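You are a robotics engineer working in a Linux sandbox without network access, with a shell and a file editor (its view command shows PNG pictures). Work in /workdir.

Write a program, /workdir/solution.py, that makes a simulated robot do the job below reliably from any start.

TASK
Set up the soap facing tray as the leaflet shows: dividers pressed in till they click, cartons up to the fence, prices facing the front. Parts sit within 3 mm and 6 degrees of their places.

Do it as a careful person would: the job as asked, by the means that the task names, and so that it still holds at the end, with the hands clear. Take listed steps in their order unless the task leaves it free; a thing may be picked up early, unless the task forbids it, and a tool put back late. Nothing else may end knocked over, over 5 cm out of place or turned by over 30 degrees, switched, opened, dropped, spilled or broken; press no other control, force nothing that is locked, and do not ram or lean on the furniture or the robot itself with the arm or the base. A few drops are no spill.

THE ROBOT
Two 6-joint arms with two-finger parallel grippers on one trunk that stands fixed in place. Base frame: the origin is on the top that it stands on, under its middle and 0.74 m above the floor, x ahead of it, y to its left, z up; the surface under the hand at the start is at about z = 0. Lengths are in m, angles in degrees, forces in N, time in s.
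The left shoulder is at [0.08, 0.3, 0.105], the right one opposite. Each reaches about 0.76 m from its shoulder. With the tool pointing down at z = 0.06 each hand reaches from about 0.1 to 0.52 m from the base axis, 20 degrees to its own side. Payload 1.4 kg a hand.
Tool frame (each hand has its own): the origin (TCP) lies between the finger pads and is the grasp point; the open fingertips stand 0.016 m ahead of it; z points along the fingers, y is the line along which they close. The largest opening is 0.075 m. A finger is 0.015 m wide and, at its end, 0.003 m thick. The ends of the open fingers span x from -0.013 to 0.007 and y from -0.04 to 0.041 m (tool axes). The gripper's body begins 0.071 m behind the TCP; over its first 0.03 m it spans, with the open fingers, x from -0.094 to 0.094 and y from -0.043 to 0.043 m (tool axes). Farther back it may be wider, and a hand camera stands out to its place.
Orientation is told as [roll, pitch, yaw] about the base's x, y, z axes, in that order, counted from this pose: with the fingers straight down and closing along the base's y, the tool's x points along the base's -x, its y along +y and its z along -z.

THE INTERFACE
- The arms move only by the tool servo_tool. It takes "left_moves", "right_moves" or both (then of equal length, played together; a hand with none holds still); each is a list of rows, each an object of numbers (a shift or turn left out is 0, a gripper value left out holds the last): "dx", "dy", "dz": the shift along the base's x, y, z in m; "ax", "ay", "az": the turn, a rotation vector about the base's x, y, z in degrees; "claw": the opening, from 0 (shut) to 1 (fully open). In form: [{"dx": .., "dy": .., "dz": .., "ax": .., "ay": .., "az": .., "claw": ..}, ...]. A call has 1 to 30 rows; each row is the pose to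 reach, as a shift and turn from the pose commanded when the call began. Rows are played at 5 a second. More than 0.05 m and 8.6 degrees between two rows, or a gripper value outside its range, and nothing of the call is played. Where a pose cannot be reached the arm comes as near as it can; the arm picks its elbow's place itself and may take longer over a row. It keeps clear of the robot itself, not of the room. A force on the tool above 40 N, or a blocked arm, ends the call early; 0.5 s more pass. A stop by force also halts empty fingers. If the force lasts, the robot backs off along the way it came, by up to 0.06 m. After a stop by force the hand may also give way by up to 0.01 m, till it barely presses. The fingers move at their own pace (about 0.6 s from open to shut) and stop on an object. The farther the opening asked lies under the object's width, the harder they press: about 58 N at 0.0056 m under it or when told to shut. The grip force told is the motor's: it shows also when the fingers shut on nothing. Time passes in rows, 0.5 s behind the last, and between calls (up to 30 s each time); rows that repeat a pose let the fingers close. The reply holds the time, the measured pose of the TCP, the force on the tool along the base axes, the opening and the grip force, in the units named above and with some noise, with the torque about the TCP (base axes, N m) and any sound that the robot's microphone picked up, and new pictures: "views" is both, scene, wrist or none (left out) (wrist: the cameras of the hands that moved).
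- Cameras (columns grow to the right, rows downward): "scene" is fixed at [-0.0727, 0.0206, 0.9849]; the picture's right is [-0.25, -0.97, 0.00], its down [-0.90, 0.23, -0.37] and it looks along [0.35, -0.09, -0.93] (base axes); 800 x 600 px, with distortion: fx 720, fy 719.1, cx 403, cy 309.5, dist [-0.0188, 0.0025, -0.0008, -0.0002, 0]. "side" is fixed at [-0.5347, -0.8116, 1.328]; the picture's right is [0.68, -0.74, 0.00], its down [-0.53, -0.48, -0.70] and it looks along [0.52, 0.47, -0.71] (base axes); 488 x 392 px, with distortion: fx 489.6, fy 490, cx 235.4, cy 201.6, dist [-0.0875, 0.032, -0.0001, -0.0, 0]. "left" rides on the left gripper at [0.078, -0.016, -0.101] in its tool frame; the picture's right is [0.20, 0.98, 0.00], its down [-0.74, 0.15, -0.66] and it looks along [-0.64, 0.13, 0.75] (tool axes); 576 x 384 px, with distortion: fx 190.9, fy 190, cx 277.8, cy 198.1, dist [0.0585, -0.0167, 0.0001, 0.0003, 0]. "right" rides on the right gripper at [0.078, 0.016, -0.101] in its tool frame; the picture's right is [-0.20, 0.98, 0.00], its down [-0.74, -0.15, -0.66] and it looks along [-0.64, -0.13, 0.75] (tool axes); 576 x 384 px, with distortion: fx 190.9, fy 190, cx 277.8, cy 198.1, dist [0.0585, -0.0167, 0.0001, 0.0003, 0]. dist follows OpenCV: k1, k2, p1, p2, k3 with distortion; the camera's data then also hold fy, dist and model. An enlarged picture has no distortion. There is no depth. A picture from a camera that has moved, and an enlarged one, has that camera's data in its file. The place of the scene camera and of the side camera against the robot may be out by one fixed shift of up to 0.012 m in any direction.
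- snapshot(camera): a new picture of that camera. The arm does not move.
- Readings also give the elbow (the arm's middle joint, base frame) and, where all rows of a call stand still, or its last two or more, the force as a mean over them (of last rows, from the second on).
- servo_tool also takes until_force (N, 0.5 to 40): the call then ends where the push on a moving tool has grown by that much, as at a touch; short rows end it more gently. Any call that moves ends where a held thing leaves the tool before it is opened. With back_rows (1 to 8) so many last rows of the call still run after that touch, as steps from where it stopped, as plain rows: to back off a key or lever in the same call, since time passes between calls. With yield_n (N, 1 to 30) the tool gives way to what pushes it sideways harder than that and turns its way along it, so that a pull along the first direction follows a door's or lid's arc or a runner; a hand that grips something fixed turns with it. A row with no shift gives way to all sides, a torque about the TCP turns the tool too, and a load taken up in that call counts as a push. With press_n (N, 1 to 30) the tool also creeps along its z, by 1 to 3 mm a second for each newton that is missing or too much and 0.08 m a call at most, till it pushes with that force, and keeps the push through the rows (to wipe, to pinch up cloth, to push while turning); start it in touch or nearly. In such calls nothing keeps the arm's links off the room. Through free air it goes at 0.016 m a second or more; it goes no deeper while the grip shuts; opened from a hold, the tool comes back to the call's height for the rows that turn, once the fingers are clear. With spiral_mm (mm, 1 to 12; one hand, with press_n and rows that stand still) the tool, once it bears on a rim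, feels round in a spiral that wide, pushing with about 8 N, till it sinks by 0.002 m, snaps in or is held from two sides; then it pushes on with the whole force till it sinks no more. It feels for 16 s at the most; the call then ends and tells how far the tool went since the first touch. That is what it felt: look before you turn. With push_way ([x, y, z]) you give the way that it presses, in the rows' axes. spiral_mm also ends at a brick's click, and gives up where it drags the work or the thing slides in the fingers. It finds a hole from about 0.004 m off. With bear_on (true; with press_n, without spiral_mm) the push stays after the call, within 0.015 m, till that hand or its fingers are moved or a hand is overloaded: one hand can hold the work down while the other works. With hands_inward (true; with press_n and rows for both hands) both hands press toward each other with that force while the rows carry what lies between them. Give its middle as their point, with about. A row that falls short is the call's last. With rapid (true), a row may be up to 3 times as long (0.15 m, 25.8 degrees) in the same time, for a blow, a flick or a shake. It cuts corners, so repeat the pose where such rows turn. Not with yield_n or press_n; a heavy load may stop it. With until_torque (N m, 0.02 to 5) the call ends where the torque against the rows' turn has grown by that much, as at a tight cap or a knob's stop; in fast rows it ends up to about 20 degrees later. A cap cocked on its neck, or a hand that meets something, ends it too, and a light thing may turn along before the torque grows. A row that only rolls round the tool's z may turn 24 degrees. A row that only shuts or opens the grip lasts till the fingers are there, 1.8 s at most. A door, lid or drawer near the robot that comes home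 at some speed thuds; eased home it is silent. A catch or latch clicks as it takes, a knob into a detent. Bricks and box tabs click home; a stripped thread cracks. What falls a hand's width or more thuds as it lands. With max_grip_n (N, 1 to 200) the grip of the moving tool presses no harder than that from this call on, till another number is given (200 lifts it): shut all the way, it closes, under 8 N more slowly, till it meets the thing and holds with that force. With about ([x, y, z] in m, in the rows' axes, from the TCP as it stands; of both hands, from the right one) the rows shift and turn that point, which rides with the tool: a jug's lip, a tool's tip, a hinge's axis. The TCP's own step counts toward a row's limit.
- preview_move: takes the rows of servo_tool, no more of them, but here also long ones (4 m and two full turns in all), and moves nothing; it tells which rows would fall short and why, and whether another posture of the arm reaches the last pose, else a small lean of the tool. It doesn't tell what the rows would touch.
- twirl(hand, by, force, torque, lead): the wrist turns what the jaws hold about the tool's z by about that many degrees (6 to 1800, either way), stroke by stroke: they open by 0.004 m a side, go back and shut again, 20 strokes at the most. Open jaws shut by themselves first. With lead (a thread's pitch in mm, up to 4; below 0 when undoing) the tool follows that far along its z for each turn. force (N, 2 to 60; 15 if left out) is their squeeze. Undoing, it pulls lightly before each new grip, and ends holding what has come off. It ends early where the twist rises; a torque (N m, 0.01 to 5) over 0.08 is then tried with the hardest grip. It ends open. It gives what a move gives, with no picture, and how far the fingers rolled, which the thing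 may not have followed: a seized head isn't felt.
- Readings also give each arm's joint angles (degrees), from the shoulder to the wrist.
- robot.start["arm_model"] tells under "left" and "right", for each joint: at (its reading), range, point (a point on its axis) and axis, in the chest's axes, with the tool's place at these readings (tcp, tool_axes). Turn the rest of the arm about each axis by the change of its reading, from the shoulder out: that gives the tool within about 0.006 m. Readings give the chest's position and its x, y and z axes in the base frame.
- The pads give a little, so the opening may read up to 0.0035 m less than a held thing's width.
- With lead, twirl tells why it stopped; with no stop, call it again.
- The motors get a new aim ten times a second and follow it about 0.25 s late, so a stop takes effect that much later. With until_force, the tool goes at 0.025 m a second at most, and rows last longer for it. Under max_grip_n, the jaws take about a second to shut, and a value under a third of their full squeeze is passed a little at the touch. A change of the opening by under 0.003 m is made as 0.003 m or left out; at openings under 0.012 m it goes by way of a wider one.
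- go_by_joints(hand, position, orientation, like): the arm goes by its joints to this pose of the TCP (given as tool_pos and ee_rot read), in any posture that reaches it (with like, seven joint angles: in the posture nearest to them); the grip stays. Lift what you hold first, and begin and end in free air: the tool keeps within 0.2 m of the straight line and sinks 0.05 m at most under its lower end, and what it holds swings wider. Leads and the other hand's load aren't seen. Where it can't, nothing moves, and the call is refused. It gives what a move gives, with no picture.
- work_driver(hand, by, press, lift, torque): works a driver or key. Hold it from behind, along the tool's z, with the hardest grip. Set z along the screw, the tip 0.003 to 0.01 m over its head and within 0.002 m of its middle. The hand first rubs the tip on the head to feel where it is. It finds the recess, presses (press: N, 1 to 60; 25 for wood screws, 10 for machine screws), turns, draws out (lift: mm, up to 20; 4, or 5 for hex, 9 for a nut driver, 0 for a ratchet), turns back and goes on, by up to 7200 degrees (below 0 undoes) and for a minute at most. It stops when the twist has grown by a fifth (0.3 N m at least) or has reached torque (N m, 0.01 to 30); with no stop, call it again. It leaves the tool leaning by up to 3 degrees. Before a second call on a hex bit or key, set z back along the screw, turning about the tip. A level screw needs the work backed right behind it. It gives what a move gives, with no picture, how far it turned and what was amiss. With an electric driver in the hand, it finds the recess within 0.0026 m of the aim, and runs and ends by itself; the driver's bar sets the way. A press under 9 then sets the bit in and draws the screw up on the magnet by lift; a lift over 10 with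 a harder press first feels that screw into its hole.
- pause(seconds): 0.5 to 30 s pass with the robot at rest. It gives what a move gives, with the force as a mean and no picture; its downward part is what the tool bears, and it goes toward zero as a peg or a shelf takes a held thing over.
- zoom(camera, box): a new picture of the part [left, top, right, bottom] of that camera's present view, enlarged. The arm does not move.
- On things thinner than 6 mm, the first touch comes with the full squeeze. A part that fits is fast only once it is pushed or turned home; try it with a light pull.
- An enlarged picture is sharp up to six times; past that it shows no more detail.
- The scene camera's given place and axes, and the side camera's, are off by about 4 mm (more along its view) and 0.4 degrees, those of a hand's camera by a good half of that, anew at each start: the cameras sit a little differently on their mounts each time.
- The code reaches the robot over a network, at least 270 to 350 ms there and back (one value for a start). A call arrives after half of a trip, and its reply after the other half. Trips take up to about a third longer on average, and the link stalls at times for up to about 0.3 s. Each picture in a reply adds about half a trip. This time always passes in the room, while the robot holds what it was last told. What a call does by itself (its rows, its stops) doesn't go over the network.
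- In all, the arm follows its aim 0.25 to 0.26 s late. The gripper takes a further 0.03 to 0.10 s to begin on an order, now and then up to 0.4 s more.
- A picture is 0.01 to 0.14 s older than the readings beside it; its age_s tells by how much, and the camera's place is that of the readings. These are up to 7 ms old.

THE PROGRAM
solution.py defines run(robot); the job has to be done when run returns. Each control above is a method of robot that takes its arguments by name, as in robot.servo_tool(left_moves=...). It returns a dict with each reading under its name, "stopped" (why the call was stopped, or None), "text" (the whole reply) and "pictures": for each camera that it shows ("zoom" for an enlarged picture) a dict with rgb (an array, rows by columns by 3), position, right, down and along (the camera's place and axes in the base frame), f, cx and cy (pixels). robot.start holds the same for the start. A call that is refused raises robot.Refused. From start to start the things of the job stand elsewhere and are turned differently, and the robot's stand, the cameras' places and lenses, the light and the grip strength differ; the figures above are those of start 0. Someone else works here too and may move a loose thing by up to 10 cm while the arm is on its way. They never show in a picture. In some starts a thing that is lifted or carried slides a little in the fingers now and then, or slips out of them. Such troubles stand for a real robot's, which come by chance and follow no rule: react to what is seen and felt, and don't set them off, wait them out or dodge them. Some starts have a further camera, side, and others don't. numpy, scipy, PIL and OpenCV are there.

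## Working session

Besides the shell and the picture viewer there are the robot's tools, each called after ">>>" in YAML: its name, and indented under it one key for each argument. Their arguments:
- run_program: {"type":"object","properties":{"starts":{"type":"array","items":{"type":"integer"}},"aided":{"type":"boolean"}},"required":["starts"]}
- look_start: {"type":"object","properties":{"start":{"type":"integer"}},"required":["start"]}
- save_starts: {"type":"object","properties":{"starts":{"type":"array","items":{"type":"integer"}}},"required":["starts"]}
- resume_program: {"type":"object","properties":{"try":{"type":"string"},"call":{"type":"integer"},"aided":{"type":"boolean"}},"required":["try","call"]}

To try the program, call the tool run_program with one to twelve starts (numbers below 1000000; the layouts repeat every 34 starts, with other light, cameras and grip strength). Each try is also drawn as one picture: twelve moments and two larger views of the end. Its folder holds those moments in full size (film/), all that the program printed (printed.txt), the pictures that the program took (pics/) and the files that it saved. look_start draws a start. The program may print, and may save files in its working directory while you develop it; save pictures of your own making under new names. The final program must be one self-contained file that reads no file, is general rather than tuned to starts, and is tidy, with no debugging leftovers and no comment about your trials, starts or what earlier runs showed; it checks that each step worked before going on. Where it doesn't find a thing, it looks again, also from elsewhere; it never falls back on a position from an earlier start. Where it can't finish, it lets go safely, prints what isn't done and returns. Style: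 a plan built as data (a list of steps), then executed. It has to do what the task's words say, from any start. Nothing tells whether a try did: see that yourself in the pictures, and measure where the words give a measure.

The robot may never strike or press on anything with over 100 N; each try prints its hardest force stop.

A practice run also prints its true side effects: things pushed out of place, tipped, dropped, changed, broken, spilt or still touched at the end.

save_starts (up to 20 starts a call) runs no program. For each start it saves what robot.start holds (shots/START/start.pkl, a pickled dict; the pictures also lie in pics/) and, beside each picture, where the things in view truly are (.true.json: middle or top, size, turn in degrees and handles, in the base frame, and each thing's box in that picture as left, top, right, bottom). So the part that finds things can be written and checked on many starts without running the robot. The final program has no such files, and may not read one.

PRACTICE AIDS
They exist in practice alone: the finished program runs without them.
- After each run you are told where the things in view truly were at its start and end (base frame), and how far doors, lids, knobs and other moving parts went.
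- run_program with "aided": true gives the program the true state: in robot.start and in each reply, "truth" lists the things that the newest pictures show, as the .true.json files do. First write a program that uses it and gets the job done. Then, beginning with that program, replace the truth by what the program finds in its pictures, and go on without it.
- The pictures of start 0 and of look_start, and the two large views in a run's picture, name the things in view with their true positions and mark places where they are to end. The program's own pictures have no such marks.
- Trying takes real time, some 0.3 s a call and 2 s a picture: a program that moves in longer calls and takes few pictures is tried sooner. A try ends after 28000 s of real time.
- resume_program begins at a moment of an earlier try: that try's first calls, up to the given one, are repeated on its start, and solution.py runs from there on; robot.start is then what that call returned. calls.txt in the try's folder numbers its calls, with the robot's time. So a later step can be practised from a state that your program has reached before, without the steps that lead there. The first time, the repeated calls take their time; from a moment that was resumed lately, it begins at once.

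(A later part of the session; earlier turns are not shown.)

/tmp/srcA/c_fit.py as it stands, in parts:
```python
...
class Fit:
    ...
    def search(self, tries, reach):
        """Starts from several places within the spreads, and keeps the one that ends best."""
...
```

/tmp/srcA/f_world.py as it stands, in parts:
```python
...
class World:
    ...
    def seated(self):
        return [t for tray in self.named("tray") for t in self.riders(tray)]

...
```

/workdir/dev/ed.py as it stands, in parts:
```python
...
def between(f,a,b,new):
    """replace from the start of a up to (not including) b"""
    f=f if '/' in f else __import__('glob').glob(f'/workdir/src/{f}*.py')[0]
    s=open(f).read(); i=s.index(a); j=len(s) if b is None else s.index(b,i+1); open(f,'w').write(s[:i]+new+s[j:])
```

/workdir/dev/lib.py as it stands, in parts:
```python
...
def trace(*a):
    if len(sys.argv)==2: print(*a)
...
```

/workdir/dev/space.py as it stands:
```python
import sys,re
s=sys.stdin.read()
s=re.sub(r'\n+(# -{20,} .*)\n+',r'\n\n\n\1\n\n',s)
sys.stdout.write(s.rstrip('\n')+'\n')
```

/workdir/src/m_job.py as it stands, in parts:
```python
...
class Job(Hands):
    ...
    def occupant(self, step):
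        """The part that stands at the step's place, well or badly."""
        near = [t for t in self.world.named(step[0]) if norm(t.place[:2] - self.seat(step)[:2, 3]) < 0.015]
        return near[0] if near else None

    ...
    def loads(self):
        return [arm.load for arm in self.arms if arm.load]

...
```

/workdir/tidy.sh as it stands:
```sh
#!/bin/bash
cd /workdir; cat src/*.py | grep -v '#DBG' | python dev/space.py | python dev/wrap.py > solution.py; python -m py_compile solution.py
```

>>> run_program:
  starts: [152,158,159,161,162,163,164,165,166,167,168,169]
  aided: true

```text
start 152: the program ran to its end; ended at 1613 s after 832 calls; force stops 0; side effects: none; picture: runs/034_start152/film.png
truly, at the start (base frame, m): facing tray base middle [0.365, 0.083, 0.016], turned -88.0 degrees; pull sled middle [0.449, 0.42, 0.027], turned 96.0 degrees; pull sled middle [0.168, 0.34, 0.027], turned 15.0 degrees; pull sled middle [0.438, 0.299, 0.027], turned -108.0 degrees; front fence middle [0.485, 0.052, 0.023], turned -99.0 degrees; pink price ticket middle [0.195, 0.15, 0.005], turned 15.0 degrees; pink soap carton middle [0.318, -0.11, 0.036], turned -93.0 degrees; pink soap carton middle [0.433, -0.09, 0.036], turned -87.0 degrees; green price ticket middle [0.194, -0.152, 0.005], turned 98.0 degrees; green soap carton middle [0.342, -0.237, 0.036], turned -72.0 degrees; green soap carton middle [0.382, -0.15, 0.036], turned -96.0 degrees; yellow price ticket middle [0.161, 0.014, 0.005], turned 20.0 degrees; yellow soap carton middle [0.249, -0.183, 0.036], turned -95.0 degrees; yellow soap carton middle [0.533, -0.126, 0.036], turned -126.0 degrees; lane divider middle [0.287, 0.416, 0.033], turned -93.0 degrees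; lane divider middle [0.285, 0.376, 0.033], turned -93.0 degrees
truly, at the end (base frame, m): facing tray base middle [0.365, 0.083, 0.016], turned -88.0 degrees; pull sled middle [0.345, 0.082, 0.037], turned -87.0 degrees; pull sled middle [0.342, 0.152, 0.037], turned -88.0 degrees; pull sled middle [0.346, 0.013, 0.037], turned -88.0 degrees; front fence middle [0.316, 0.081, 0.028], turned -88.0 degrees; pink price ticket middle [0.313, 0.152, 0.04], turned -88.0 degrees; pink soap carton middle [0.334, 0.153, 0.05], turned -86.0 degrees; pink soap carton middle [0.366, 0.152, 0.05], turned -89.0 degrees; green price ticket middle [0.315, 0.083, 0.04], turned -88.0 degrees; green soap carton middle [0.369, 0.082, 0.05], turned 92.0 degrees; green soap carton middle [0.336, 0.082, 0.05], turned -88.0 degrees; yellow price ticket middle [0.317, 0.01, 0.04], turned -88.0 degrees; yellow soap carton middle [0.339, 0.012, 0.05], turned -88.0 degrees; yellow soap carton middle [0.371, 0.012, 0.05], turned -88.0 degrees; lane divider middle [0.364, 0.188, 0.033], turned -88.0 degrees; lane divider middle [0.366, 0.118, 0.033], turned -88.0 degrees
At the sled: the left camera does not show the sled as expected.
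At the green carton: the right hand has no free way down.

start 158: the program ran to its end; ended at 1574 s after 834 calls; force stops 0; side effects: none; picture: runs/034_start158/film.png
truly, at the start (base frame, m): facing tray base middle [0.383, 0.085, 0.016], turned -95.0 degrees; pull sled middle [0.422, 0.461, 0.027], turned -88.0 degrees; pull sled middle [0.452, 0.37, 0.027], turned -106.0 degrees; pull sled middle [0.403, 0.288, 0.027], turned -97.0 degrees; front fence middle [0.497, 0.114, 0.023], turned -90.0 degrees; pink price ticket middle [0.2, 0.19, 0.005], turned -121.0 degrees; pink soap carton middle [0.299, -0.099, 0.036], turned -83.0 degrees; pink soap carton middle [0.506, -0.11, 0.036], turned -76.0 degrees; green price ticket middle [0.193, -0.061, 0.005], turned 143.0 degrees; green soap carton middle [0.408, -0.234, 0.036], turned -106.0 degrees; green soap carton middle [0.393, -0.111, 0.036], turned -133.0 degrees; yellow price ticket middle [0.187, 0.106, 0.005], turned -101.0 degrees; yellow soap carton middle [0.178, -0.203, 0.036], turned -108.0 degrees; yellow soap carton middle [0.488, -0.239, 0.036], turned -104.0 degrees; lane divider middle [0.242, 0.4, 0.033], turned -109.0 degrees; lane divider middle [0.229, 0.362, 0.033], turned -109.0 degrees
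truly, at the end (base frame, m): facing tray base middle [0.383, 0.085, 0.016], turned -95.0 degrees; pull sled middle [0.366, 0.156, 0.037], turned -95.0 degrees; pull sled middle [0.361, 0.086, 0.037], turned -95.0 degrees; pull sled middle [0.355, 0.017, 0.037], turned -95.0 degrees; front fence middle [0.333, 0.088, 0.028], turned -95.0 degrees; pink price ticket middle [0.339, 0.158, 0.04], turned -95.0 degrees; pink soap carton middle [0.361, 0.157, 0.05], turned -95.0 degrees; pink soap carton middle [0.391, 0.154, 0.05], turned 85.0 degrees; green price ticket middle [0.333, 0.089, 0.04], turned -95.0 degrees; green soap carton middle [0.386, 0.084, 0.05], turned -95.0 degrees; green soap carton middle [0.354, 0.086, 0.05], turned -95.0 degrees; yellow price ticket middle [0.328, 0.019, 0.04], turned -95.0 degrees; yellow soap carton middle [0.381, 0.015, 0.05], turned -94.0 degrees; yellow soap carton middle [0.35, 0.017, 0.05], turned -95.0 degrees; lane divider middle [0.377, -0.02, 0.033], turned -94.0 degrees; lane divider middle [0.382, 0.049, 0.033], turned -94.0 degrees
At the sled: the left camera does not show the sled as expected.

start 159: the program ran to its end; ended at 2151 s after 1090 calls; force stops 0; side effects: none; picture: runs/034_start159/film.png
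truly, at the start (base frame, m): facing tray base middle [0.366, 0.092, 0.016], turned -90.0 degrees; pull sled middle [0.484, 0.45, 0.027], turned 91.0 degrees; pull sled middle [0.42, 0.36, 0.027], turned -80.0 degrees; pull sled middle [0.444, 0.266, 0.027], turned -93.0 degrees; front fence middle [0.504, 0.104, 0.023], turned -85.0 degrees; pink price ticket middle [0.181, 0.162, 0.005], turned 78.0 degrees; pink soap carton middle [0.287, -0.091, 0.036], turned -103.0 degrees; pink soap carton middle [0.528, -0.126, 0.036], turned -175.0 degrees; green price ticket middle [0.309, -0.301, 0.005], turned -88.0 degrees; green soap carton middle [0.39, -0.182, 0.036], turned -10.0 degrees; green soap carton middle [0.349, -0.098, 0.036], turned -100.0 degrees; yellow price ticket middle [0.21, 0.23, 0.005], turned -82.0 degrees; yellow soap carton middle [0.251, -0.169, 0.036], turned -57.0 degrees; yellow soap carton middle [0.599, -0.182, 0.036], turned -102.0 degrees; lane divider middle [0.262, 0.42, 0.033], turned -96.0 degrees; lane divider middle [0.258, 0.38, 0.033], turned -96.0 degrees
truly, at the end (base frame, m): facing tray base middle [0.366, 0.092, 0.016], turned -90.0 degrees; pull sled middle [0.344, 0.162, 0.037], turned -90.0 degrees; pull sled middle [0.345, 0.023, 0.037], turned -90.0 degrees; pull sled middle [0.345, 0.093, 0.037], turned -90.0 degrees; front fence middle [0.317, 0.093, 0.028], turned -90.0 degrees; pink price ticket middle [0.316, 0.164, 0.04], turned -90.0 degrees; pink soap carton middle [0.339, 0.162, 0.05], turned -90.0 degrees; pink soap carton middle [0.369, 0.162, 0.05], turned -90.0 degrees; green price ticket middle [0.316, 0.094, 0.04], turned -90.0 degrees; green soap carton middle [0.369, 0.093, 0.05], turned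 90.0 degrees; green soap carton middle [0.338, 0.093, 0.05], turned -89.0 degrees; yellow price ticket middle [0.316, 0.023, 0.04], turned -90.0 degrees; yellow soap carton middle [0.338, 0.021, 0.05], turned -90.0 degrees; yellow soap carton middle [0.368, 0.023, 0.05], turned -90.0 degrees; lane divider middle [0.369, -0.013, 0.033], turned -90.0 degrees; lane divider middle [0.369, 0.057, 0.033], turned -90.0 degrees
At the fence: something keeps the left fingers from the fence.
At the green carton: something is in the way of the green carton.
At the green carton: something is in the way of the green carton.
At the green carton: something is in the way of the green carton.
At the green carton: something is in the way of the green carton.

start 161: the program ran to its end; ended at 1572 s after 851 calls; force stops 0; side effects: none; picture: runs/034_start161/film.png
truly, at the start (base frame, m): facing tray base middle [0.387, -0.031, 0.016], turned -94.0 degrees; pull sled middle [0.585, 0.366, 0.027], turned 122.0 degrees; pull sled middle [0.47, 0.259, 0.027], turned -67.0 degrees; pull sled middle [0.454, 0.157, 0.027], turned -105.0 degrees; front fence middle [0.504, -0.032, 0.023], turned -92.0 degrees; pink price ticket middle [0.272, -0.053, 0.006], turned -78.0 degrees; pink soap carton middle [0.265, -0.232, 0.036], turned 140.0 degrees; pink soap carton middle [0.472, -0.213, 0.036], turned -89.0 degrees; green price ticket middle [0.531, -0.262, 0.005], turned -14.0 degrees; green soap carton middle [0.379, -0.29, 0.036], turned -84.0 degrees; green soap carton middle [0.362, -0.208, 0.036], turned -77.0 degrees; yellow price ticket middle [0.211, 0.256, 0.005], turned -138.0 degrees; yellow soap carton middle [0.218, -0.319, 0.036],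 turned -78.0 degrees; yellow soap carton middle [0.453, -0.292, 0.036], turned 26.0 degrees; lane divider middle [0.312, 0.275, 0.033], turned -96.0 degrees; lane divider middle [0.308, 0.235, 0.033], turned -96.0 degrees
truly, at the end (base frame, m): facing tray base middle [0.387, -0.031, 0.016], turned -94.0 degrees; pull sled middle [0.37, 0.04, 0.037], turned -94.0 degrees; pull sled middle [0.361, -0.1, 0.037], turned -94.0 degrees; pull sled middle [0.368, -0.031, 0.037], turned -93.0 degrees; front fence middle [0.338, -0.028, 0.028], turned -94.0 degrees; pink price ticket middle [0.342, 0.041, 0.04], turned -94.0 degrees; pink soap carton middle [0.363, 0.04, 0.05], turned -94.0 degrees; pink soap carton middle [0.395, 0.039, 0.05], turned -94.0 degrees; green price ticket middle [0.337, -0.029, 0.04], turned -94.0 degrees; green soap carton middle [0.39, -0.03, 0.05], turned -94.0 degrees; green soap carton middle [0.359, -0.028, 0.05], turned -93.0 degrees; yellow price ticket middle [0.333, -0.098, 0.04], turned -93.0 degrees; yellow soap carton middle [0.386, -0.101, 0.05], turned 86.0 degrees; yellow soap carton middle [0.355, -0.099, 0.05], turned 86.0 degrees; lane divider middle [0.388, -0.067, 0.033], turned -94.0 degrees; lane divider middle [0.392, 0.003, 0.033], turned -94.0 degrees
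At the yellow ticket: the left arm was stopped: the pose is out of its reach.

start 162: the program ran to its end; ended at 1436 s after 758 calls; force stops 0; side effects: none; picture: runs/034_start162/film.png
truly, at the start (base frame, m): facing tray base middle [0.369, -0.035, 0.016], turned -85.0 degrees; pull sled middle [0.572, 0.377, 0.027], turned -96.0 degrees; pull sled middle [0.466, 0.284, 0.027], turned 73.0 degrees; pull sled middle [0.464, 0.191, 0.027], turned -95.0 degrees; front fence middle [0.502, 0.005, 0.023], turned -82.0 degrees; pink price ticket middle [0.203, -0.154, 0.005], turned -142.0 degrees; pink soap carton middle [0.296, -0.228, 0.036], turned -96.0 degrees; pink soap carton middle [0.544, -0.214, 0.036], turned -125.0 degrees; green price ticket middle [0.184, 0.039, 0.005], turned -68.0 degrees; green soap carton middle [0.366, -0.345, 0.036], turned -78.0 degrees; green soap carton middle [0.441, -0.213, 0.036], turned -74.0 degrees; yellow price ticket middle [0.19, -0.218, 0.005], turned -82.0 degrees; yellow soap carton middle [0.266, -0.308, 0.036], turned -100.0 degrees; yellow soap carton middle [0.488, -0.355, 0.036], turned -159.0 degrees; lane divider middle [0.292, 0.328, 0.033], turned -87.0 degrees; lane divider middle [0.293, 0.288, 0.033], turned -87.0 degrees
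truly, at the end (base frame, m): facing tray base middle [0.369, -0.035, 0.016], turned -85.0 degrees; pull sled middle [0.342, 0.033, 0.037], turned -86.0 degrees; pull sled middle [0.354, -0.107, 0.037], turned -85.0 degrees; pull sled middle [0.348, -0.037, 0.037], turned -85.0 degrees; front fence middle [0.319, -0.04, 0.028], turned -85.0 degrees; pink price ticket middle [0.313, 0.03, 0.04], turned -85.0 degrees; pink soap carton middle [0.334, 0.032, 0.05], turned -85.0 degrees; pink soap carton middle [0.365, 0.035, 0.05], turned -86.0 degrees; green price ticket middle [0.319, -0.04, 0.04], turned -85.0 degrees; green soap carton middle [0.341, -0.037, 0.05], turned -85.0 degrees; green soap carton middle [0.373, -0.035, 0.05], turned -85.0 degrees; yellow price ticket middle [0.325, -0.108, 0.04], turned -85.0 degrees; yellow soap carton middle [0.346, -0.107, 0.05], turned -85.0 degrees; yellow soap carton middle [0.377, -0.105, 0.05], turned -85.0 degrees; lane divider middle [0.362, 0.069, 0.033], turned -85.0 degrees; lane divider middle [0.368, 0.0, 0.033], turned -85.0 degrees

start 163: the program ran to its end; ended at 1658 s after 861 calls; force stops 0; side effects: none; picture: runs/034_start163/film.png
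truly, at the start (base frame, m): facing tray base middle [0.391, -0.021, 0.016], turned -92.0 degrees; pull sled middle [0.63, 0.392, 0.027], turned 107.0 degrees; pull sled middle [0.461, 0.282, 0.027], turned -62.0 degrees; pull sled middle [0.44, 0.193, 0.027], turned -90.0 degrees; front fence middle [0.51, 0.03, 0.023], turned -92.0 degrees; pink price ticket middle [0.188, 0.189, 0.005], turned 31.0 degrees; pink soap carton middle [0.236, -0.187, 0.036], turned -83.0 degrees; pink soap carton middle [0.432, -0.21, 0.036], turned -76.0 degrees; green price ticket middle [0.344, -0.227, 0.005], turned -117.0 degrees; green soap carton middle [0.383, -0.329, 0.036], turned -95.0 degrees; green soap carton middle [0.502, -0.181, 0.036], turned -84.0 degrees; yellow price ticket middle [0.183, 0.11, 0.005], turned -158.0 degrees; yellow soap carton middle [0.256, -0.3, 0.036], turned -141.0 degrees; yellow soap carton middle [0.449, -0.31, 0.036], turned -178.0 degrees; lane divider middle [0.309, 0.274, 0.033], turned -92.0 degrees; lane divider middle [0.308, 0.234, 0.033], turned -92.0 degrees
truly, at the end (base frame, m): facing tray base middle [0.391, -0.021, 0.016], turned -92.0 degrees; pull sled middle [0.373, 0.05, 0.037], turned -92.0 degrees; pull sled middle [0.369, -0.021, 0.037], turned -92.0 degrees; pull sled middle [0.369, -0.091, 0.037], turned -92.0 degrees; front fence middle [0.342, -0.019, 0.028], turned -92.0 degrees; pink price ticket middle [0.344, 0.05, 0.04], turned -92.0 degrees; pink soap carton middle [0.365, 0.05, 0.05], turned -92.0 degrees; pink soap carton middle [0.396, 0.049, 0.05], turned -92.0 degrees; green price ticket middle [0.342, -0.019, 0.04], turned -92.0 degrees; green soap carton middle [0.362, -0.021, 0.05], turned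 -93.0 degrees; green soap carton middle [0.394, -0.022, 0.05], turned -93.0 degrees; yellow price ticket middle [0.339, -0.091, 0.04], turned -92.0 degrees; yellow soap carton middle [0.36, -0.091, 0.05], turned -93.0 degrees; yellow soap carton middle [0.392, -0.091, 0.05], turned -92.0 degrees; lane divider middle [0.393, -0.057, 0.033], turned -92.0 degrees; lane divider middle [0.395, 0.013, 0.033], turned -92.0 degrees
At the sled: the left camera does not show the sled as expected.

start 164: the program ran to its end; ended at 1420 s after 751 calls; force stops 0; side effects: none; picture: runs/034_start164/film.png
truly, at the start (base frame, m): facing tray base middle [0.369, 0.078, 0.016], turned -90.0 degrees; pull sled middle [0.57, 0.427, 0.027], turned -90.0 degrees; pull sled middle [0.432, 0.406, 0.027], turned -96.0 degrees; pull sled middle [0.41, 0.283, 0.027], turned -92.0 degrees; front fence middle [0.497, 0.102, 0.023], turned -87.0 degrees; pink price ticket middle [0.201, 0.041, 0.005], turned -14.0 degrees; pink soap carton middle [0.266, -0.131, 0.036], turned -87.0 degrees; pink soap carton middle [0.465, -0.128, 0.036], turned 6.0 degrees; green price ticket middle [0.161, -0.123, 0.005], turned 109.0 degrees; green soap carton middle [0.349, -0.205, 0.036], turned -121.0 degrees; green soap carton middle [0.341, -0.1, 0.036], turned -84.0 degrees; yellow price ticket middle [0.218, -0.061, 0.005], turned 115.0 degrees; yellow soap carton middle [0.272, -0.243, 0.036], turned -118.0 degrees; yellow soap carton middle [0.496, -0.2, 0.036], turned -98.0 degrees; lane divider middle [0.255, 0.361, 0.033], turned -91.0 degrees; lane divider middle [0.255, 0.321, 0.033], turned -91.0 degrees
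truly, at the end (base frame, m): facing tray base middle [0.369, 0.078, 0.016], turned -90.0 degrees; pull sled middle [0.348, 0.148, 0.037], turned -90.0 degrees; pull sled middle [0.348, 0.078, 0.037], turned -90.0 degrees; pull sled middle [0.348, 0.008, 0.037], turned -90.0 degrees; front fence middle [0.319, 0.078, 0.028], turned -90.0 degrees; pink price ticket middle [0.319, 0.148, 0.04], turned -90.0 degrees; pink soap carton middle [0.341, 0.149, 0.05], turned -90.0 degrees; pink soap carton middle [0.372, 0.148, 0.05], turned 90.0 degrees; green price ticket middle [0.319, 0.079, 0.04], turned -90.0 degrees; green soap carton middle [0.371, 0.079, 0.05], turned -90.0 degrees; green soap carton middle [0.339, 0.078, 0.05], turned -91.0 degrees; yellow price ticket middle [0.319, 0.008, 0.04], turned -90.0 degrees; yellow soap carton middle [0.372, 0.007, 0.05], turned -90.0 degrees; yellow soap carton middle [0.341, 0.009, 0.05], turned -88.0 degrees; lane divider middle [0.371, 0.043, 0.033], turned -90.0 degrees; lane divider middle [0.371, 0.183, 0.033], turned -90.0 degrees

start 165: the program ran to its end; ended at 1909 s after 996 calls; force stops 0; side effects: none; picture: runs/034_start165/film.png
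truly, at the start (base frame, m): facing tray base middle [0.386, 0.006, 0.016], turned -85.0 degrees; pull sled middle [0.553, 0.359, 0.027], turned 100.0 degrees; pull sled middle [0.433, 0.267, 0.027], turned -100.0 degrees; pull sled middle [0.462, 0.195, 0.027], turned -92.0 degrees; front fence middle [0.505, -0.01, 0.023], turned -90.0 degrees; pink price ticket middle [0.288, 0.105, 0.005], turned 94.0 degrees; pink soap carton middle [0.192, -0.17, 0.036], turned -112.0 degrees; pink soap carton middle [0.528, -0.199, 0.036], turned -55.0 degrees; green price ticket middle [0.195, 0.158, 0.005], turned -98.0 degrees; green soap carton middle [0.261, -0.217, 0.036], turned -57.0 degrees; green soap carton middle [0.374, -0.247, 0.036], turned -118.0 degrees; yellow price ticket middle [0.388, 0.345, 0.005], turned -88.0 degrees; yellow soap carton middle [0.269, -0.346, 0.036], turned -98.0 degrees; yellow soap carton middle [0.432, -0.18, 0.036], turned -86.0 degrees; lane divider middle [0.29, 0.327, 0.033], turned -87.0 degrees; lane divider middle [0.292, 0.288, 0.033], turned -87.0 degrees
truly, at the end (base frame, m): facing tray base middle [0.386, 0.006, 0.016], turned -85.0 degrees; pull sled middle [0.358, 0.074, 0.037], turned -85.0 degrees; pull sled middle [0.369, -0.065, 0.037], turned -86.0 degrees; pull sled middle [0.364, 0.004, 0.037], turned -86.0 degrees; front fence middle [0.336, 0.002, 0.028], turned -85.0 degrees; pink price ticket middle [0.33, 0.072, 0.04], turned -86.0 degrees; pink soap carton middle [0.351, 0.074, 0.05], turned -85.0 degrees; pink soap carton middle [0.382, 0.076, 0.05], turned -85.0 degrees; green price ticket middle [0.335, 0.002, 0.04], turned -85.0 degrees; green soap carton middle [0.388, 0.006, 0.05], turned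 -86.0 degrees; green soap carton middle [0.356, 0.003, 0.05], turned -86.0 degrees; yellow price ticket middle [0.341, -0.068, 0.04], turned -85.0 degrees; yellow soap carton middle [0.363, -0.066, 0.05], turned -85.0 degrees; yellow soap carton middle [0.395, -0.064, 0.05], turned -86.0 degrees; lane divider middle [0.391, -0.029, 0.033], turned -85.0 degrees; lane divider middle [0.385, 0.041, 0.033], turned -85.0 degrees
At the sled: the left camera does not show the sled as expected.

start 166: the program ran to its end; ended at 1618 s after 868 calls; force stops 0; side effects: none; picture: runs/034_start166/film.png
truly, at the start (base frame, m): facing tray base middle [0.389, 0.098, 0.016], turned -87.0 degrees; pull sled middle [0.473, 0.437, 0.027], turned -93.0 degrees; pull sled middle [0.46, 0.348, 0.027], turned -89.0 degrees; pull sled middle [0.469, 0.269, 0.027], turned -87.0 degrees; front fence middle [0.507, 0.09, 0.023], turned -89.0 degrees; pink price ticket middle [0.262, -0.153, 0.005], turned -5.0 degrees; pink soap carton middle [0.287, -0.099, 0.036], turned 33.0 degrees; pink soap carton middle [0.586, -0.083, 0.036], turned -64.0 degrees; green price ticket middle [0.319, -0.224, 0.005], turned 110.0 degrees; green soap carton middle [0.386, -0.242, 0.036], turned -69.0 degrees; green soap carton middle [0.397, -0.11, 0.036], turned -98.0 degrees; yellow price ticket middle [0.19, 0.246, 0.005], turned -125.0 degrees; yellow soap carton middle [0.182, -0.163, 0.036], turned -76.0 degrees; yellow soap carton middle [0.457, -0.158, 0.036], turned -113.0 degrees; lane divider middle [0.294, 0.397, 0.033], turned -81.0 degrees; lane divider middle [0.301, 0.358, 0.033], turned -81.0 degrees
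truly, at the end (base frame, m): facing tray base middle [0.389, 0.098, 0.016], turned -87.0 degrees; pull sled middle [0.363, 0.167, 0.037], turned -87.0 degrees; pull sled middle [0.373, 0.027, 0.037], turned -87.0 degrees; pull sled middle [0.368, 0.097, 0.037], turned -86.0 degrees; front fence middle [0.34, 0.095, 0.028], turned -87.0 degrees; pink price ticket middle [0.336, 0.165, 0.04], turned -87.0 degrees; pink soap carton middle [0.356, 0.165, 0.05], turned 93.0 degrees; pink soap carton middle [0.388, 0.168, 0.05], turned 93.0 degrees; green price ticket middle [0.339, 0.094, 0.04], turned -87.0 degrees; green soap carton middle [0.391, 0.098, 0.05], turned -86.0 degrees; green soap carton middle [0.361, 0.096, 0.05], turned -87.0 degrees; yellow price ticket middle [0.344, 0.026, 0.04], turned -87.0 degrees; yellow soap carton middle [0.396, 0.03, 0.05], turned -86.0 degrees; yellow soap carton middle [0.365, 0.027, 0.05], turned -87.0 degrees; lane divider middle [0.385, 0.203, 0.033], turned -86.0 degrees; lane divider middle [0.398, -0.007, 0.033], turned -86.0 degrees
At the sled: the left arm was stopped: stopped in row 5 (left hand): the held thing left the tool; the commanded pose is now the measured one.
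The sled has slipped out of the left hand.

start 167: the program ran to its end; ended at 1478 s after 774 calls; force stops 0; side effects: none; picture: runs/034_start167/film.png
truly, at the start (base frame, m): facing tray base middle [0.375, -0.032, 0.016], turned -94.0 degrees; pull sled middle [0.506, 0.362, 0.027], turned 94.0 degrees; pull sled middle [0.462, 0.28, 0.027], turned -80.0 degrees; pull sled middle [0.44, 0.181, 0.027], turned 96.0 degrees; front fence middle [0.5, -0.014, 0.023], turned -99.0 degrees; pink price ticket middle [0.196, -0.152, 0.005], turned 164.0 degrees; pink soap carton middle [0.27, -0.21, 0.036], turned -78.0 degrees; pink soap carton middle [0.522, -0.214, 0.036], turned -11.0 degrees; green price ticket middle [0.159, 0.171, 0.005], turned 53.0 degrees; green soap carton middle [0.409, -0.292, 0.036], turned -85.0 degrees; green soap carton middle [0.348, -0.213, 0.036], turned -92.0 degrees; yellow price ticket middle [0.179, -0.222, 0.005], turned -92.0 degrees; yellow soap carton middle [0.3, -0.289, 0.036], turned 141.0 degrees; yellow soap carton middle [0.484, -0.276, 0.036], turned -86.0 degrees; lane divider middle [0.29, 0.293, 0.033], turned -96.0 degrees; lane divider middle [0.286, 0.253, 0.033], turned -96.0 degrees
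truly, at the end (base frame, m): facing tray base middle [0.375, -0.032, 0.016], turned -94.0 degrees; pull sled middle [0.354, -0.03, 0.037], turned -94.0 degrees; pull sled middle [0.347, -0.1, 0.037], turned -94.0 degrees; pull sled middle [0.359, 0.039, 0.037], turned -94.0 degrees; front fence middle [0.325, -0.029, 0.028], turned -94.0 degrees; pink price ticket middle [0.33, 0.041, 0.04], turned -94.0 degrees; pink soap carton middle [0.381, 0.039, 0.05], turned -94.0 degrees; pink soap carton middle [0.351, 0.04, 0.05], turned 86.0 degrees; green price ticket middle [0.325, -0.028, 0.04], turned -94.0 degrees; green soap carton middle [0.346, -0.03, 0.05], turned -94.0 degrees; green soap carton middle [0.377, -0.031, 0.05], turned -94.0 degrees; yellow price ticket middle [0.32, -0.098, 0.04], turned -95.0 degrees; yellow soap carton middle [0.341, -0.1, 0.05], turned 86.0 degrees; yellow soap carton middle [0.373, -0.102, 0.05], turned -95.0 degrees; lane divider middle [0.375, -0.067, 0.033], turned -94.0 degrees; lane divider middle [0.38, 0.003, 0.033], turned -94.0 degrees
At the divider: the divider has not clicked.

start 168: the program ran to its end; ended at 1811 s after 989 calls; force stops 0; side effects: none; picture: runs/034_start168/film.png
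truly, at the start (base frame, m): facing tray base middle [0.389, 0.128, 0.016], turned -89.0 degrees; pull sled middle [0.523, 0.456, 0.027], turned 80.0 degrees; pull sled middle [0.436, 0.352, 0.027], turned -95.0 degrees; pull sled middle [0.116, 0.173, 0.027], turned 176.0 degrees; front fence middle [0.507, 0.07, 0.023], turned -91.0 degrees; pink price ticket middle [0.24, -0.175, 0.005], turned -103.0 degrees; pink soap carton middle [0.282, -0.102, 0.036], turned 137.0 degrees; pink soap carton middle [0.459, -0.133, 0.036], turned 25.0 degrees; green price ticket middle [0.153, -0.037, 0.005], turned 37.0 degrees; green soap carton middle [0.394, -0.226, 0.036], turned -67.0 degrees; green soap carton middle [0.389, -0.153, 0.036], turned -64.0 degrees; yellow price ticket middle [0.519, 0.232, 0.005], turned -134.0 degrees; yellow soap carton middle [0.29, -0.216, 0.036], turned -13.0 degrees; yellow soap carton middle [0.594, -0.18, 0.036], turned -118.0 degrees; lane divider middle [0.239, 0.423, 0.033], turned -68.0 degrees; lane divider middle [0.253, 0.386, 0.033], turned -68.0 degrees
truly, at the end (base frame, m): facing tray base middle [0.389, 0.128, 0.016], turned -89.0 degrees; pull sled middle [0.367, 0.197, 0.037], turned -88.0 degrees; pull sled middle [0.37, 0.057, 0.037], turned -89.0 degrees; pull sled middle [0.368, 0.127, 0.037], turned -89.0 degrees; front fence middle [0.34, 0.126, 0.028], turned -89.0 degrees; pink price ticket middle [0.338, 0.197, 0.04], turned -89.0 degrees; pink soap carton middle [0.359, 0.196, 0.05], turned 91.0 degrees; pink soap carton middle [0.39, 0.198, 0.05], turned 91.0 degrees; green price ticket middle [0.339, 0.128, 0.04], turned -89.0 degrees; green soap carton middle [0.36, 0.127, 0.05], turned 91.0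 degrees; green soap carton middle [0.392, 0.128, 0.05], turned 91.0 degrees; yellow price ticket middle [0.341, 0.056, 0.04], turned -89.0 degrees; yellow soap carton middle [0.362, 0.056, 0.05], turned 91.0 degrees; yellow soap carton middle [0.394, 0.058, 0.05], turned -89.0 degrees; lane divider middle [0.393, 0.093, 0.033], turned -89.0 degrees; lane divider middle [0.394, 0.023, 0.033], turned -88.0 degrees

start 169: the program ran to its end; ended at 1724 s after 888 calls; force stops 0; side effects: none; picture: runs/034_start169/film.png
truly, at the start (base frame, m): facing tray base middle [0.381, 0.11, 0.016], turned -88.0 degrees; pull sled middle [0.572, 0.461, 0.027], turned 80.0 degrees; pull sled middle [0.441, 0.365, 0.027], turned 61.0 degrees; pull sled middle [0.454, 0.28, 0.027], turned -90.0 degrees; front fence middle [0.502, 0.092, 0.023], turned -88.0 degrees; pink price ticket middle [0.207, -0.063, 0.005], turned 12.0 degrees; pink soap carton middle [0.277, -0.101, 0.036], turned -111.0 degrees; pink soap carton middle [0.484, -0.093, 0.036], turned -102.0 degrees; green price ticket middle [0.337, -0.283, 0.005], turned -103.0 degrees; green soap carton middle [0.343, -0.213, 0.036], turned -77.0 degrees; green soap carton middle [0.352, -0.11, 0.036], turned -134.0 degrees; yellow price ticket middle [0.186, 0.04, 0.005], turned -175.0 degrees; yellow soap carton middle [0.242, -0.176, 0.036], turned 176.0 degrees; yellow soap carton middle [0.567, -0.138, 0.036], turned -89.0 degrees; lane divider middle [0.265, 0.444, 0.033], turned -96.0 degrees; lane divider middle [0.26, 0.404, 0.033], turned -96.0 degrees
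truly, at the end (base frame, m): facing tray base middle [0.381, 0.11, 0.016], turned -88.0 degrees; pull sled middle [0.357, 0.179, 0.037], turned -87.0 degrees; pull sled middle [0.359, 0.109, 0.037], turned -88.0 degrees; pull sled middle [0.362, 0.039, 0.037], turned -88.0 degrees; front fence middle [0.332, 0.107, 0.028], turned -88.0 degrees; pink price ticket middle [0.328, 0.178, 0.04], turned -87.0 degrees; pink soap carton middle [0.35, 0.179, 0.05], turned -88.0 degrees; pink soap carton middle [0.381, 0.179, 0.05], turned -88.0 degrees; green price ticket middle [0.331, 0.109, 0.04], turned -88.0 degrees; green soap carton middle [0.383, 0.11, 0.05], turned -87.0 degrees; green soap carton middle [0.353, 0.109, 0.05], turned -87.0 degrees; yellow price ticket middle [0.334, 0.039, 0.04], turned -88.0 degrees; yellow soap carton middle [0.355, 0.04, 0.05], turned 92.0 degrees; yellow soap carton middle [0.387, 0.039, 0.05], turned -86.0 degrees; lane divider middle [0.385, 0.075, 0.033], turned -87.0 degrees; lane divider middle [0.388, 0.005, 0.033], turned -87.0 degrees
```

```bash
cd /workdir && export OMP_NUM_THREADS=1; python dev/t_first.py 034; echo; grep -E "=====|route|TROUBLE|descent|SLID|RESULT" runs/034_start159/trace.txt | grep -A60 -m1 "green carton', (0" | cut -c1-175 | tail -50; echo; grep -B14 -A12 "has not clicked" runs/034_start167/trace.txt | cut -c1-150 | grep -v trim
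```

```text
('carton', np.float64(-27.8), False) 36 mean [-0.02 -0.11] sd [0.73 0.83] share>1.4 0.19
('carton', np.float64(-27.8), True) 13 mean [ 0.07 -0.6 ] sd [0.78 0.62] share>1.4 0.23
('carton', np.float64(3.2), False) 36 mean [-0.21  0.07] sd [0.91 1.02] share>1.4 0.33
('carton', np.float64(3.2), True) 16 mean [-0.04 -0.26] sd [0.78 0.91] share>1.4 0.38
('fence', np.float64(-49.4), False) 12 mean [0.23 0.14] sd [0.45 0.24] share>1.4 0.0
('sled', np.int64(-21), False) 36 mean [-0.17 -0.11] sd [0.36 0.88] share>1.4 0.11
('sled', np.int64(-21), True) 6 mean [-0.12  0.22] sd [0.23 1.49] share>1.4 0.33
('ticket', np.float64(-49.4), False) 36 mean [-0.39 -0.21] sd [0.96 0.38] share>1.4 0.28
('ticket', np.float64(-49.4), True) 11 mean [-0.82 -0.11] sd [0.77 0.25] share>1.4 0.27
final ('carton', np.float64(-27.8)) 37 est mean [-0.76 -1.27] sd [4.59 3.33] max 35.0 | true mean [-0.61 -1.29] sd [4.52 3.41] | est-true sd [0.42 0.49]
final ('carton', np.float64(3.2)) 36 est mean [-0.09 -0.07] sd [0.68 0.64] max 1.5 | true mean [ 0.04 -0.4 ] sd [0.74 0.77] | est-true sd [0.49 0.54]
final ('divider', np.float64(3.2)) 1 est mean [34.9 -0.6] sd [0. 0.] max 34.9 | true mean [34.9 -0.6] sd [0. 0.] | est-true sd [0. 0.]
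final ('fence', np.float64(-49.4)) 12 est mean [0.05 0.32] sd [0.52 0.39] max 1.1 | true mean [ 0.41 -0.09] sd [0.52 0.53] | est-true sd [0.3  0.75]
final ('sled', np.int64(-21)) 36 est mean [-0.11 -0.17] sd [0.35 0.84] max 1.5 | true mean [ 0.14 -0.28] sd [0.48 0.91] | est-true sd [0.43 0.59]
final ('ticket', np.float64(-49.4)) 36 est mean [-0.18 -0.61] sd [0.8  0.36] max 1.8 | true mean [ 0.01 -0.53] sd [0.94 0.48] | est-true sd [0.4  0.49]

[713] RESULT yellow carton False [-0.7 -1.3  0.  -0.   0.   6.3]
[717] ===== ('yellow carton', (70, -27.8, 50)) 2 2098
[717] route 0.6 yellow carton [0.332 0.015 0.05 ] [('left', [[-0.0, -1.0, -0.0], [-0.17, 0.0, -0.98], [0.0, 0.0, 0.03]])] last in place 
[742] RESULT yellow carton False [ 0.9 -0.6  0.   0.  -0.  -0.5]
[747] ===== ('pink carton', (-70, 3.2, 50)) 1 2176
[747] route 2.7 pink carton [ 0.519 -0.135  0.036] [('right', [[0.0, 1.0, 0.0], [0.34, 0.0, -0.94], [-0.0, 0.0, 0.03]])] [0.16  0.075 0.036]  
[775] ===== ('pink carton', (-70, 3.2, 50)) 2 2244
[775] route 0.5 pink carton [0.161 0.074 0.036] [('left', [[1.0, 0.0, 0.0], [0.0, -0.17, -0.98], [0.0, 0.0, 0.03]])] last  
[787] descent (0.01, 0.062) [ 0.2 -0.6 -1.7  3.4  9.4  0. ] [ 4.1 -3.3  1. ]
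[788] descent (0.007, 0.034) [-1.3 -2.9 -0.7  2.6  5.8  0. ] [ 4.9 -0.8 -0.8]
[789] descent (0.006, 0.008) [ 1.4  0.3  0.3 -1.5  0.8  3.2] [ 3.5 -2.7  0.6]
[800] RESULT pink carton False [-0.   0.3 -0.  -0.   0.   9.2]
[803] ===== ('green carton', (0, 3.2, 50)) 1 2298
[803] route 2.6 green carton [ 0.381 -0.19   0.036] [('right', [[-1.0, -0.0, -0.0], [0.0, -0.5, -0.87], [0.0, 0.0, 0.03]])] last  
[819] descent (0.01, 0.062) [ -1.8  -0.5  -5.8 -11.8   4.9  -1.9] [2.7 6.3 1. ]
[820] descent (0.007, 0.034) [ 0.2 -1.3 -1.6 -3.2  2.3 -1.8] [2.4 5.3 1.4]
[821] descent (0.006, 0.008) [  5.    5.9   8.9  34.3 -24.4  -2.2] [1.2 3.  3.2]
[821] TROUBLE something is in the way of the green carton
[827] ===== ('green carton', (0, -27.8, 50)) 2 2344
[827] route 2.1 green carton [ 0.28  -0.434  0.228] [('right', [[-1.0, -0.01, 0.0], [0.0, -0.48, -0.88], [-0.0, 0.0, 0.03]])] last  
[830] SLID
[833] descent (0.01, 0.062) [ 0.4 -0.8  9.7  8.4 -3.9 -0.2] [1.5 6.1 5.8]
[833] TROUBLE something is in the way of the green carton
[838] ===== ('green carton', (0, -27.8, 50)) 3 2370
[838] route 3.2 green carton [ 0.288 -0.438  0.221] [('right', [[-1.0, -0.01, 0.0], [0.0, -0.49, -0.87], [-0.0, 0.0, 0.03]])] last  
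[841] SLID
[845] descent (0.01, 0.062) [ 1.1 -1.2  9.8 19.8 -6.1 -7. ] [0.  4.3 2.5]
[845] TROUBLE something is in the way of the green carton
[850] ===== ('green carton', (0, -27.8, 50)) 4 2395
[850] route 4.6 green carton [ 0.288 -0.438  0.22 ] [('right', [[-1.0, -0.0, 0.0], [-0.0, -0.52, -0.86], [-0.0, 0.0, 0.04]])] last  
[853] SLID
[856] descent (0.01, 0.062) [  2.7   0.2   8.6  17.  -12.1  -2.6] [-0.2  4.4  4.4]
[856] TROUBLE something is in the way of the green carton
[861] ===== ('green carton', (0, -27.8, 50)) 5 2421
[861] route 4.3 green carton [ 0.289 -0.437  0.217] [('right', [[-1.0, -0.01, 0.0], [-0.0, -0.47, -0.88], [-0.0, 0.0, 0.04]])] [0.16  0.045 0.036]  
[863] SLID
[865] SLID
[876] ===== ('green carton', (0, -27.8, 50)) 6 2445
[876] route 0.6 green carton [0.332 0.087 0.05 ] [('left', [[-0.0, -1.0, -0.0], [-0.17, 0.0, -0.98], [0.0, 0.0, 0.03]])] last in place 
[896] RESULT green carton False [-0.2  0.6  0.  -0.   0.   6.3]
[901] ===== ('green carton', (0, 3.2, 50)) 2 2476
[901] route 0.6 green carton [0.163 0.044 0.036] [('left', [[-1.0, -0.0, -0.0], [0.0, 0.34, -0.94], [0.0, -0.0, 0.03]])] last  
[915] descent (0.01, 0.062) [-1.5 -1.1 -3.5  4.6  6.1 -2. ] [ 4.6 -3.6  1.3]
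[916] descent (0.007, 0.034) [-1.6 -2.6 -1.5  0.4  4.1  0.1] [ 4.4 -2.3  0.4]
[917] descent (0.006, 0.008) [ 1.1 -0.6  1.5 -2.9 -1.1  4.4] [ 2.5 -2.8 -0.4]
[933] RESULT green carton False [-0.6 -0.4  0.   0.  -0.   4.4]
[936] ===== ('yellow carton', (70, 3.2, 50)) 1 2523
[936] route 1.1 yellow carton [ 0.59  -0.192  0.036] [('right', [[1.0, 0.0, 0.0], [0.0, -0.5, -0.87], [0.0, 0.0, 0.03]])] last  
[949] SLID
[952] descent (0.01, 0.062) [-2.9  3.5  0.  13.6  8.7  6.4] [3.4 5.3 1.1]

[86]    slip? 0.99 [0.99] [-0.   0.1 -0.8 -1.  -0.  -0. ]
[86] look l OK div:0.93/112 fen:1.00/71 sta:0.99/98 car:1.00/94 tra:0.90/1557 div:0.99/56 hand [-0.2 -0.3  0.3 -0.1  0.1  0.1] grip [0.3 0.  0.1 0.1 0
[87] dropped 0 [ 0.3 -0.4  9.3 18.7 17.6  3.9] [-0.5 -0.2  2.4]
[90] down [ 0.4 -0.1  2.5  1.1  4.8  0.5] [-5.3  7.7 -0.4]
[91] press 16 [0. 0. 0.] [-1.4 -2.3 17.4] [-0.11 -0.64  0.  ] [373.4 -67.9  49. ]
[92] press 19 [-0.08 -0.45  0.  ] [-5.2  3.  17.7] [-0.15 -0.77 -0.  ] [373.3 -68.6  48.5]
[93] press 21 [-0.18 -0.8   0.  ] [-8.   6.4 19.8] [-0.25 -0.89 -0.  ] [373.6 -68.9  48.1]
[94] press 23 [-0.36 -0.8   0.  ] [-6.2  3.1 22. ] [-0.16 -0.69  0.  ] [372.9 -69.   47.7]
[95] press 25 [-0.47 -0.8   0.  ] [-8.4  4.5 23.3] [-0.2  -0.86 -0.  ] [372.8 -69.1  47.4]
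[96] press 27 [-0.61 -0.8   0.  ] [-6.8  5.5 24.7] [-0.27 -0.83 -0.  ] [372.3 -69.   44.3]
[97] press 29 [-0.8 -0.8  0. ] [-7.6  5.3 26. ] [-0.27 -0.98 -0.  ] [372.3 -69.   42.6]
[101] TROUBLE the divider has not clicked
[106]    seated tray 0.93 0.2 [-0. -0.  0.] 
[106]    seated divider 0.98 0.2 [-0.8  0.1  1.1]  true [34.9  2.6 34. ] tilt 0 est-true [ 0.  0. -1.]
[106] ===== ('divider', (35, 3.4, 33)) 2 416
[106] route 0.4 divider [ 0.374 -0.068  0.033] [('right', [[-1.0, -0.0, -0.0], [0.0, 0.17, -0.98], [0.0, -0.0, 0.01]])] last in place 
[109] look r OK tra:0.87/1773 div:0.98/144 sta:0.75/255 div:0.99/108 hand [ 1.7 -1.1  0.9  0.2  0.2 -0.6] part [ 0.1 -0.2  0.1 -0.1 -0.  -0. ]  true [
[111] look r OK tra:0.85/1606 div:0.92/146 sta:0.84/239 div:0.92/108 hand [ 0.4 -0.5 -0.2 -0.1  0.1 -0.1] part [ 0.   0.1 -0.   0.3 -0.   0.1]  true [
[114] at grasp [ 0.8  0.1  1.3  3.6 -4.5 -4.8]
[115] closed 0.003 0.004
[116] press 16 [0. 0. 0.] [ 4.4  2.9 13.5] [-0.08  0.17  0.  ] [371.6 -67.9  44.4]
```

```bash
cd /workdir && python - <<'E'
import sys; sys.path.insert(0,'dev')
from ed import *
between('m_job','        wanted = blockers or [t','        planners = [','''        wanted = [t for t in blockers or loose if t.name == step[0] and self.occupant(step) in (None, t)]
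        fallen = [t for t in self.world.seated() if t.astray and t in loose]
        parts = self.loads() or fallen + [t for t in blockers or wanted if t not in fallen]
''')
E
sed -n '/def route/,/def regroup/p' src/m_job.py | grep -v DBG; ls runs/034_start159/states | sort -n | tr '\n' ' '; cat dev/t_route.py; grep -n "final" -B3 -A3 /dev/null; grep -E "seated .* carton" runs/034_start*/trace.txt | awk '{print}' | grep -E "true \[ ?-?(9|10|3|4)[0-9]\.[0-9]" | cut -c1-170 | head
```

```text
    def route(self, step):
        """The legs that bring the step nearer to being done.

        What has fallen on the tray goes first, then what blocks the lane."""
        self.look_for("tray")
        blockers = self.blockers(step)
        placed = [self.occupant(other) for other in self.steps if other != step and self.misfit(other) < 0.01 and self.occupant(other) not in blockers]
        self.look_for(step[0], 1 + sum(part.name == step[0] for part in placed))
        loose = [t for t in self.world.things if t.kind in HOLDS and t not in placed]
        wanted = [t for t in blockers or loose if t.name == step[0] and self.occupant(step) in (None, t)]
        fallen = [t for t in self.world.seated() if t.astray and t in loose]
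        parts = self.loads() or fallen + [t for t in blockers or wanted if t not in fallen]
        planners = [self.planner(part, self.goal(step), eager) for part in parts for eager in (False, True)]
        for planner in sorted(planners, key=lambda p: (p.part not in fallen, p.eager, p.eager or p.direct[0], norm(p.part.place - self.seat(step)[:3, 3]))):
            _, legs = planner.route(loose) if planner.part in wanted else planner.put_away()
            if legs:
                return legs
        self.world.suspects.update(parts)
        raise Trouble(f"no hand can bring the {step[0]} to its place")

    def regroup(self):
start.pkl 33.pkl 71.pkl 118.pkl 172.pkl 201.pkl 243.pkl 278.pkl 316.pkl 335.pkl 357.pkl 392.pkl 445.pkl 464.pkl 510.pkl 598.pkl 636.pkl 655.pkl 689.pkl 717.pkl 747.pkl 775.pkl 803.pkl 827.pkl 838.pkl 850.pkl 861.pkl 876.pkl 901.pkl 936.pkl 969.pkl 996.pkl 1023.pkl 1055.pkl from fake import *
run,call,*step=sys.argv[1].split(); J=offline(run,int(call),robot=Replay); step=J.next_step(); print(step)
t0=time.time()
try: J.route(step)
except Trouble as t: print(t)
print(round(time.time()-t0),'s')
```

```bash
cd /workdir/dev && export OMP_NUM_THREADS=1; python t_route.py "034_start159 827" | cut -c1-200; python t_route.py "034_start159 876" | cut -c1-200;  cd ..; python - <<'E'
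import re,glob,numpy as np
for d in sorted(glob.glob('runs/03[34]_*')):
    for l in open(d+'/trace.txt'):
        m=re.search(r'seated (.*?carton) .*true \[(.*?)\]',l)
        if m:
            t=np.array(m[2].split(),float)
            if abs(t[1])<60 and abs(t[0]-70*round(t[0]/70))>6: print(d,l[:150].strip())
E
```

```text
('green carton', (0, -27.8, 50))
route 1.8 green carton [ 0.28 -0.43  0.23] [('right', [[-1.0, -0.01, 0.0], [0.0, -0.48, -0.88], [-0.0, 0.0, 0.03]])] [ 0.29 -0.28  0.04]  
1 s
('green carton', (0, -27.8, 50))
route 0.6 green carton [0.33 0.09 0.05] [('left', [[-0.0, -1.0, -0.0], [-0.17, 0.0, -0.98], [0.0, 0.0, 0.03]])] last in place 
1 s
```

```bash
cd /workdir && ./tidy.sh && python dev/lint.py | grep -vE '^unused (local|parameter)'; diff dev/solution_032.py solution.py; cp solution.py dev/solution_035.py; grep -cE 'trace|DBG|open\(' solution.py
```

```text
unused globals ['carton_shape', 'run', 'ticket_shape']
attribute/method clashes {'aim': ['Hands'], 'value': ['Fit'], 'view': ['Camera'], 'call': ['Rig'], 'locate': ['Arm'], 'corners': ['Thing'], 'bend': ['Offset'], 'pose': ['Chain', 'Offset', 'Arm'], 'doubt': ['Fit'], 'lead': ['Arm'], 'weight': ['Offset'], 'hidden': ['Planner'], 'height': ['Hands'], 'leg': ['Planner']}
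unused methods []
stored, never read []
defined twice []
1932c1932
<     that."""
---
>     that, and tries every grasp for a way out from there."""
2001,2003c2001,2007
<         return {arm: np.array([self.stand(arm, self.part.pose, self.rise_in, gap) + 0.5 * k
<                                for k, gap in enumerate(self.GAPS[:2 + self.eager])])
<                 + self.prices + self.failed(arm, self.part.pose) for arm in self.arms}
---
>         takes = {arm: np.array([self.stand(arm, self.part.pose, self.rise_in, gap) + 0.5 * k
>                                 for k, gap in enumerate(self.GAPS[:2 + self.eager])])
>                  + self.prices + self.failed(arm, self.part.pose) for arm in self.arms}
>         for arm, prices in takes.items() if self.eager else ():
>             for number in np.flatnonzero(prices.min(0) < np.inf):
>                 prices[:, number] += 0 if self.can_start(self.leg(arm, number)) else np.inf
>         return takes
2239,2240c2243,2244
<     [(f"{paint} carton", (x, -27.6, 50)) for paint, x in LANES.items()],
<     [(f"{paint} carton", (x, 3.8, 50)) for paint, x in LANES.items()]]
---
>     [(f"{paint} carton", (x, -27.8, 50)) for paint, x in LANES.items()],
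>     [(f"{paint} carton", (x, 3.2, 50)) for paint, x in LANES.items()]]
2559a2564,2565
> # It is set down a little behind its place, to keep it off what stands in front of it.
> LANE_SPARE = 0.5 * MM
2805,2806c2811,2813
<         arm, holder, local = leg.arm, leg.holder, inv(leg.holder.pose) @ leg.to
<         way = LANE_DESCENT if leg.part.kind == "carton" else [(0, HANDLING[leg.part.kind].entry + 0.007)]
---
>         arm, holder, is_carton = leg.arm, leg.holder, leg.part.kind == "carton"
>         local = shift(0, LANE_SPARE * is_carton, 0) @ inv(holder.pose) @ leg.to
>         way = LANE_DESCENT if is_carton else [(0, HANDLING[leg.part.kind].entry + 0.007)]
2890c2897
<     TRIES, REFITS, TOLERANCE = 16, 7, 3 * MM
---
>     TRIES, REFITS, TOLERANCE = 18, 9, 3 * MM
2894c2901
<         self.steps, self.done, self.tries, self.refits = [], {}, Counter(), Counter()
---
>         self.steps, self.done, self.aims, self.tries, self.refits = [], {}, {}, Counter(), Counter()
2917c2924
<         limit = max(min(1.4 + 0.3 * self.refits[step], 2.5), 2.1 * self.done.get(step, False)) * MM
---
>         limit = max(min(1.4 + 0.2 * self.refits[step], 2.5), 2.0 * self.done.get(step, False)) * MM
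2936a2944,2954
>     def correct_aim(self, step):
>         """Where a refit has left a part off its place, the next one aims the other way."""
>         if self.misfit(step) < np.inf:
>             part = self.occupant(step)
>             off = (inv(self.seat(step)) @ part.pose)[:3, 3] * HANDLING[part.kind].loose
>             self.aims[step] = np.clip(self.aims.get(step, 0) - 0.6 * off, -2 * MM, 2 * MM)
> 
>     def goal(self, step):
>         """Where to bring the step's part."""
>         return self.seat(step) @ shift(*self.aims.get(step, np.zeros(3)) * (self.misfit(step) < np.inf))
> 
2964c2982
<         wanted = blockers or [t for t in loose if t.name == step[0]]
---
>         wanted = [t for t in blockers or loose if t.name == step[0] and self.occupant(step) in (None, t)]
2966,2968c2984,2985
<         fitting = [t for t in wanted if self.occupant(step) in (None, t) and t not in fallen]
<         parts = self.loads() or fallen + fitting
<         planners = [self.planner(part, self.seat(step), eager) for part in parts for eager in (False, True)]
---
>         parts = self.loads() or fallen + [t for t in blockers or wanted if t not in fallen]
>         planners = [self.planner(part, self.goal(step), eager) for part in parts for eager in (False, True)]
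2994a3012,3025
>     def attempt(self, step):
>         """Makes one move towards a step, and looks at what has come of it."""
>         refitted = False
>         try:
>             legs = self.route(step)
>             self.go(legs)
>             refitted = legs[0].in_place
>         except Trouble as trouble:
>             print(f"At the {step[0]}: {trouble}.")
>         self.regroup()
>         self.check_seating(step)
>         if refitted:
>             self.correct_aim(step)
> 
3004,3009c3035
<                 try:
<                     self.go(self.route(step))
<                 except Trouble as trouble:
<                     print(f"At the {step[0]}: {trouble}.")
<                 self.regroup()
<                 self.check_seating(step)
---
>                 self.attempt(step)
1
```

```bash
cd /workdir && grep -nE 'trace|DBG|open\(' solution.py
```

```text
2379:                  tries=10, hops=25 * (np.trace(cover[:3, :3]) > 0.01 ** 2))
```

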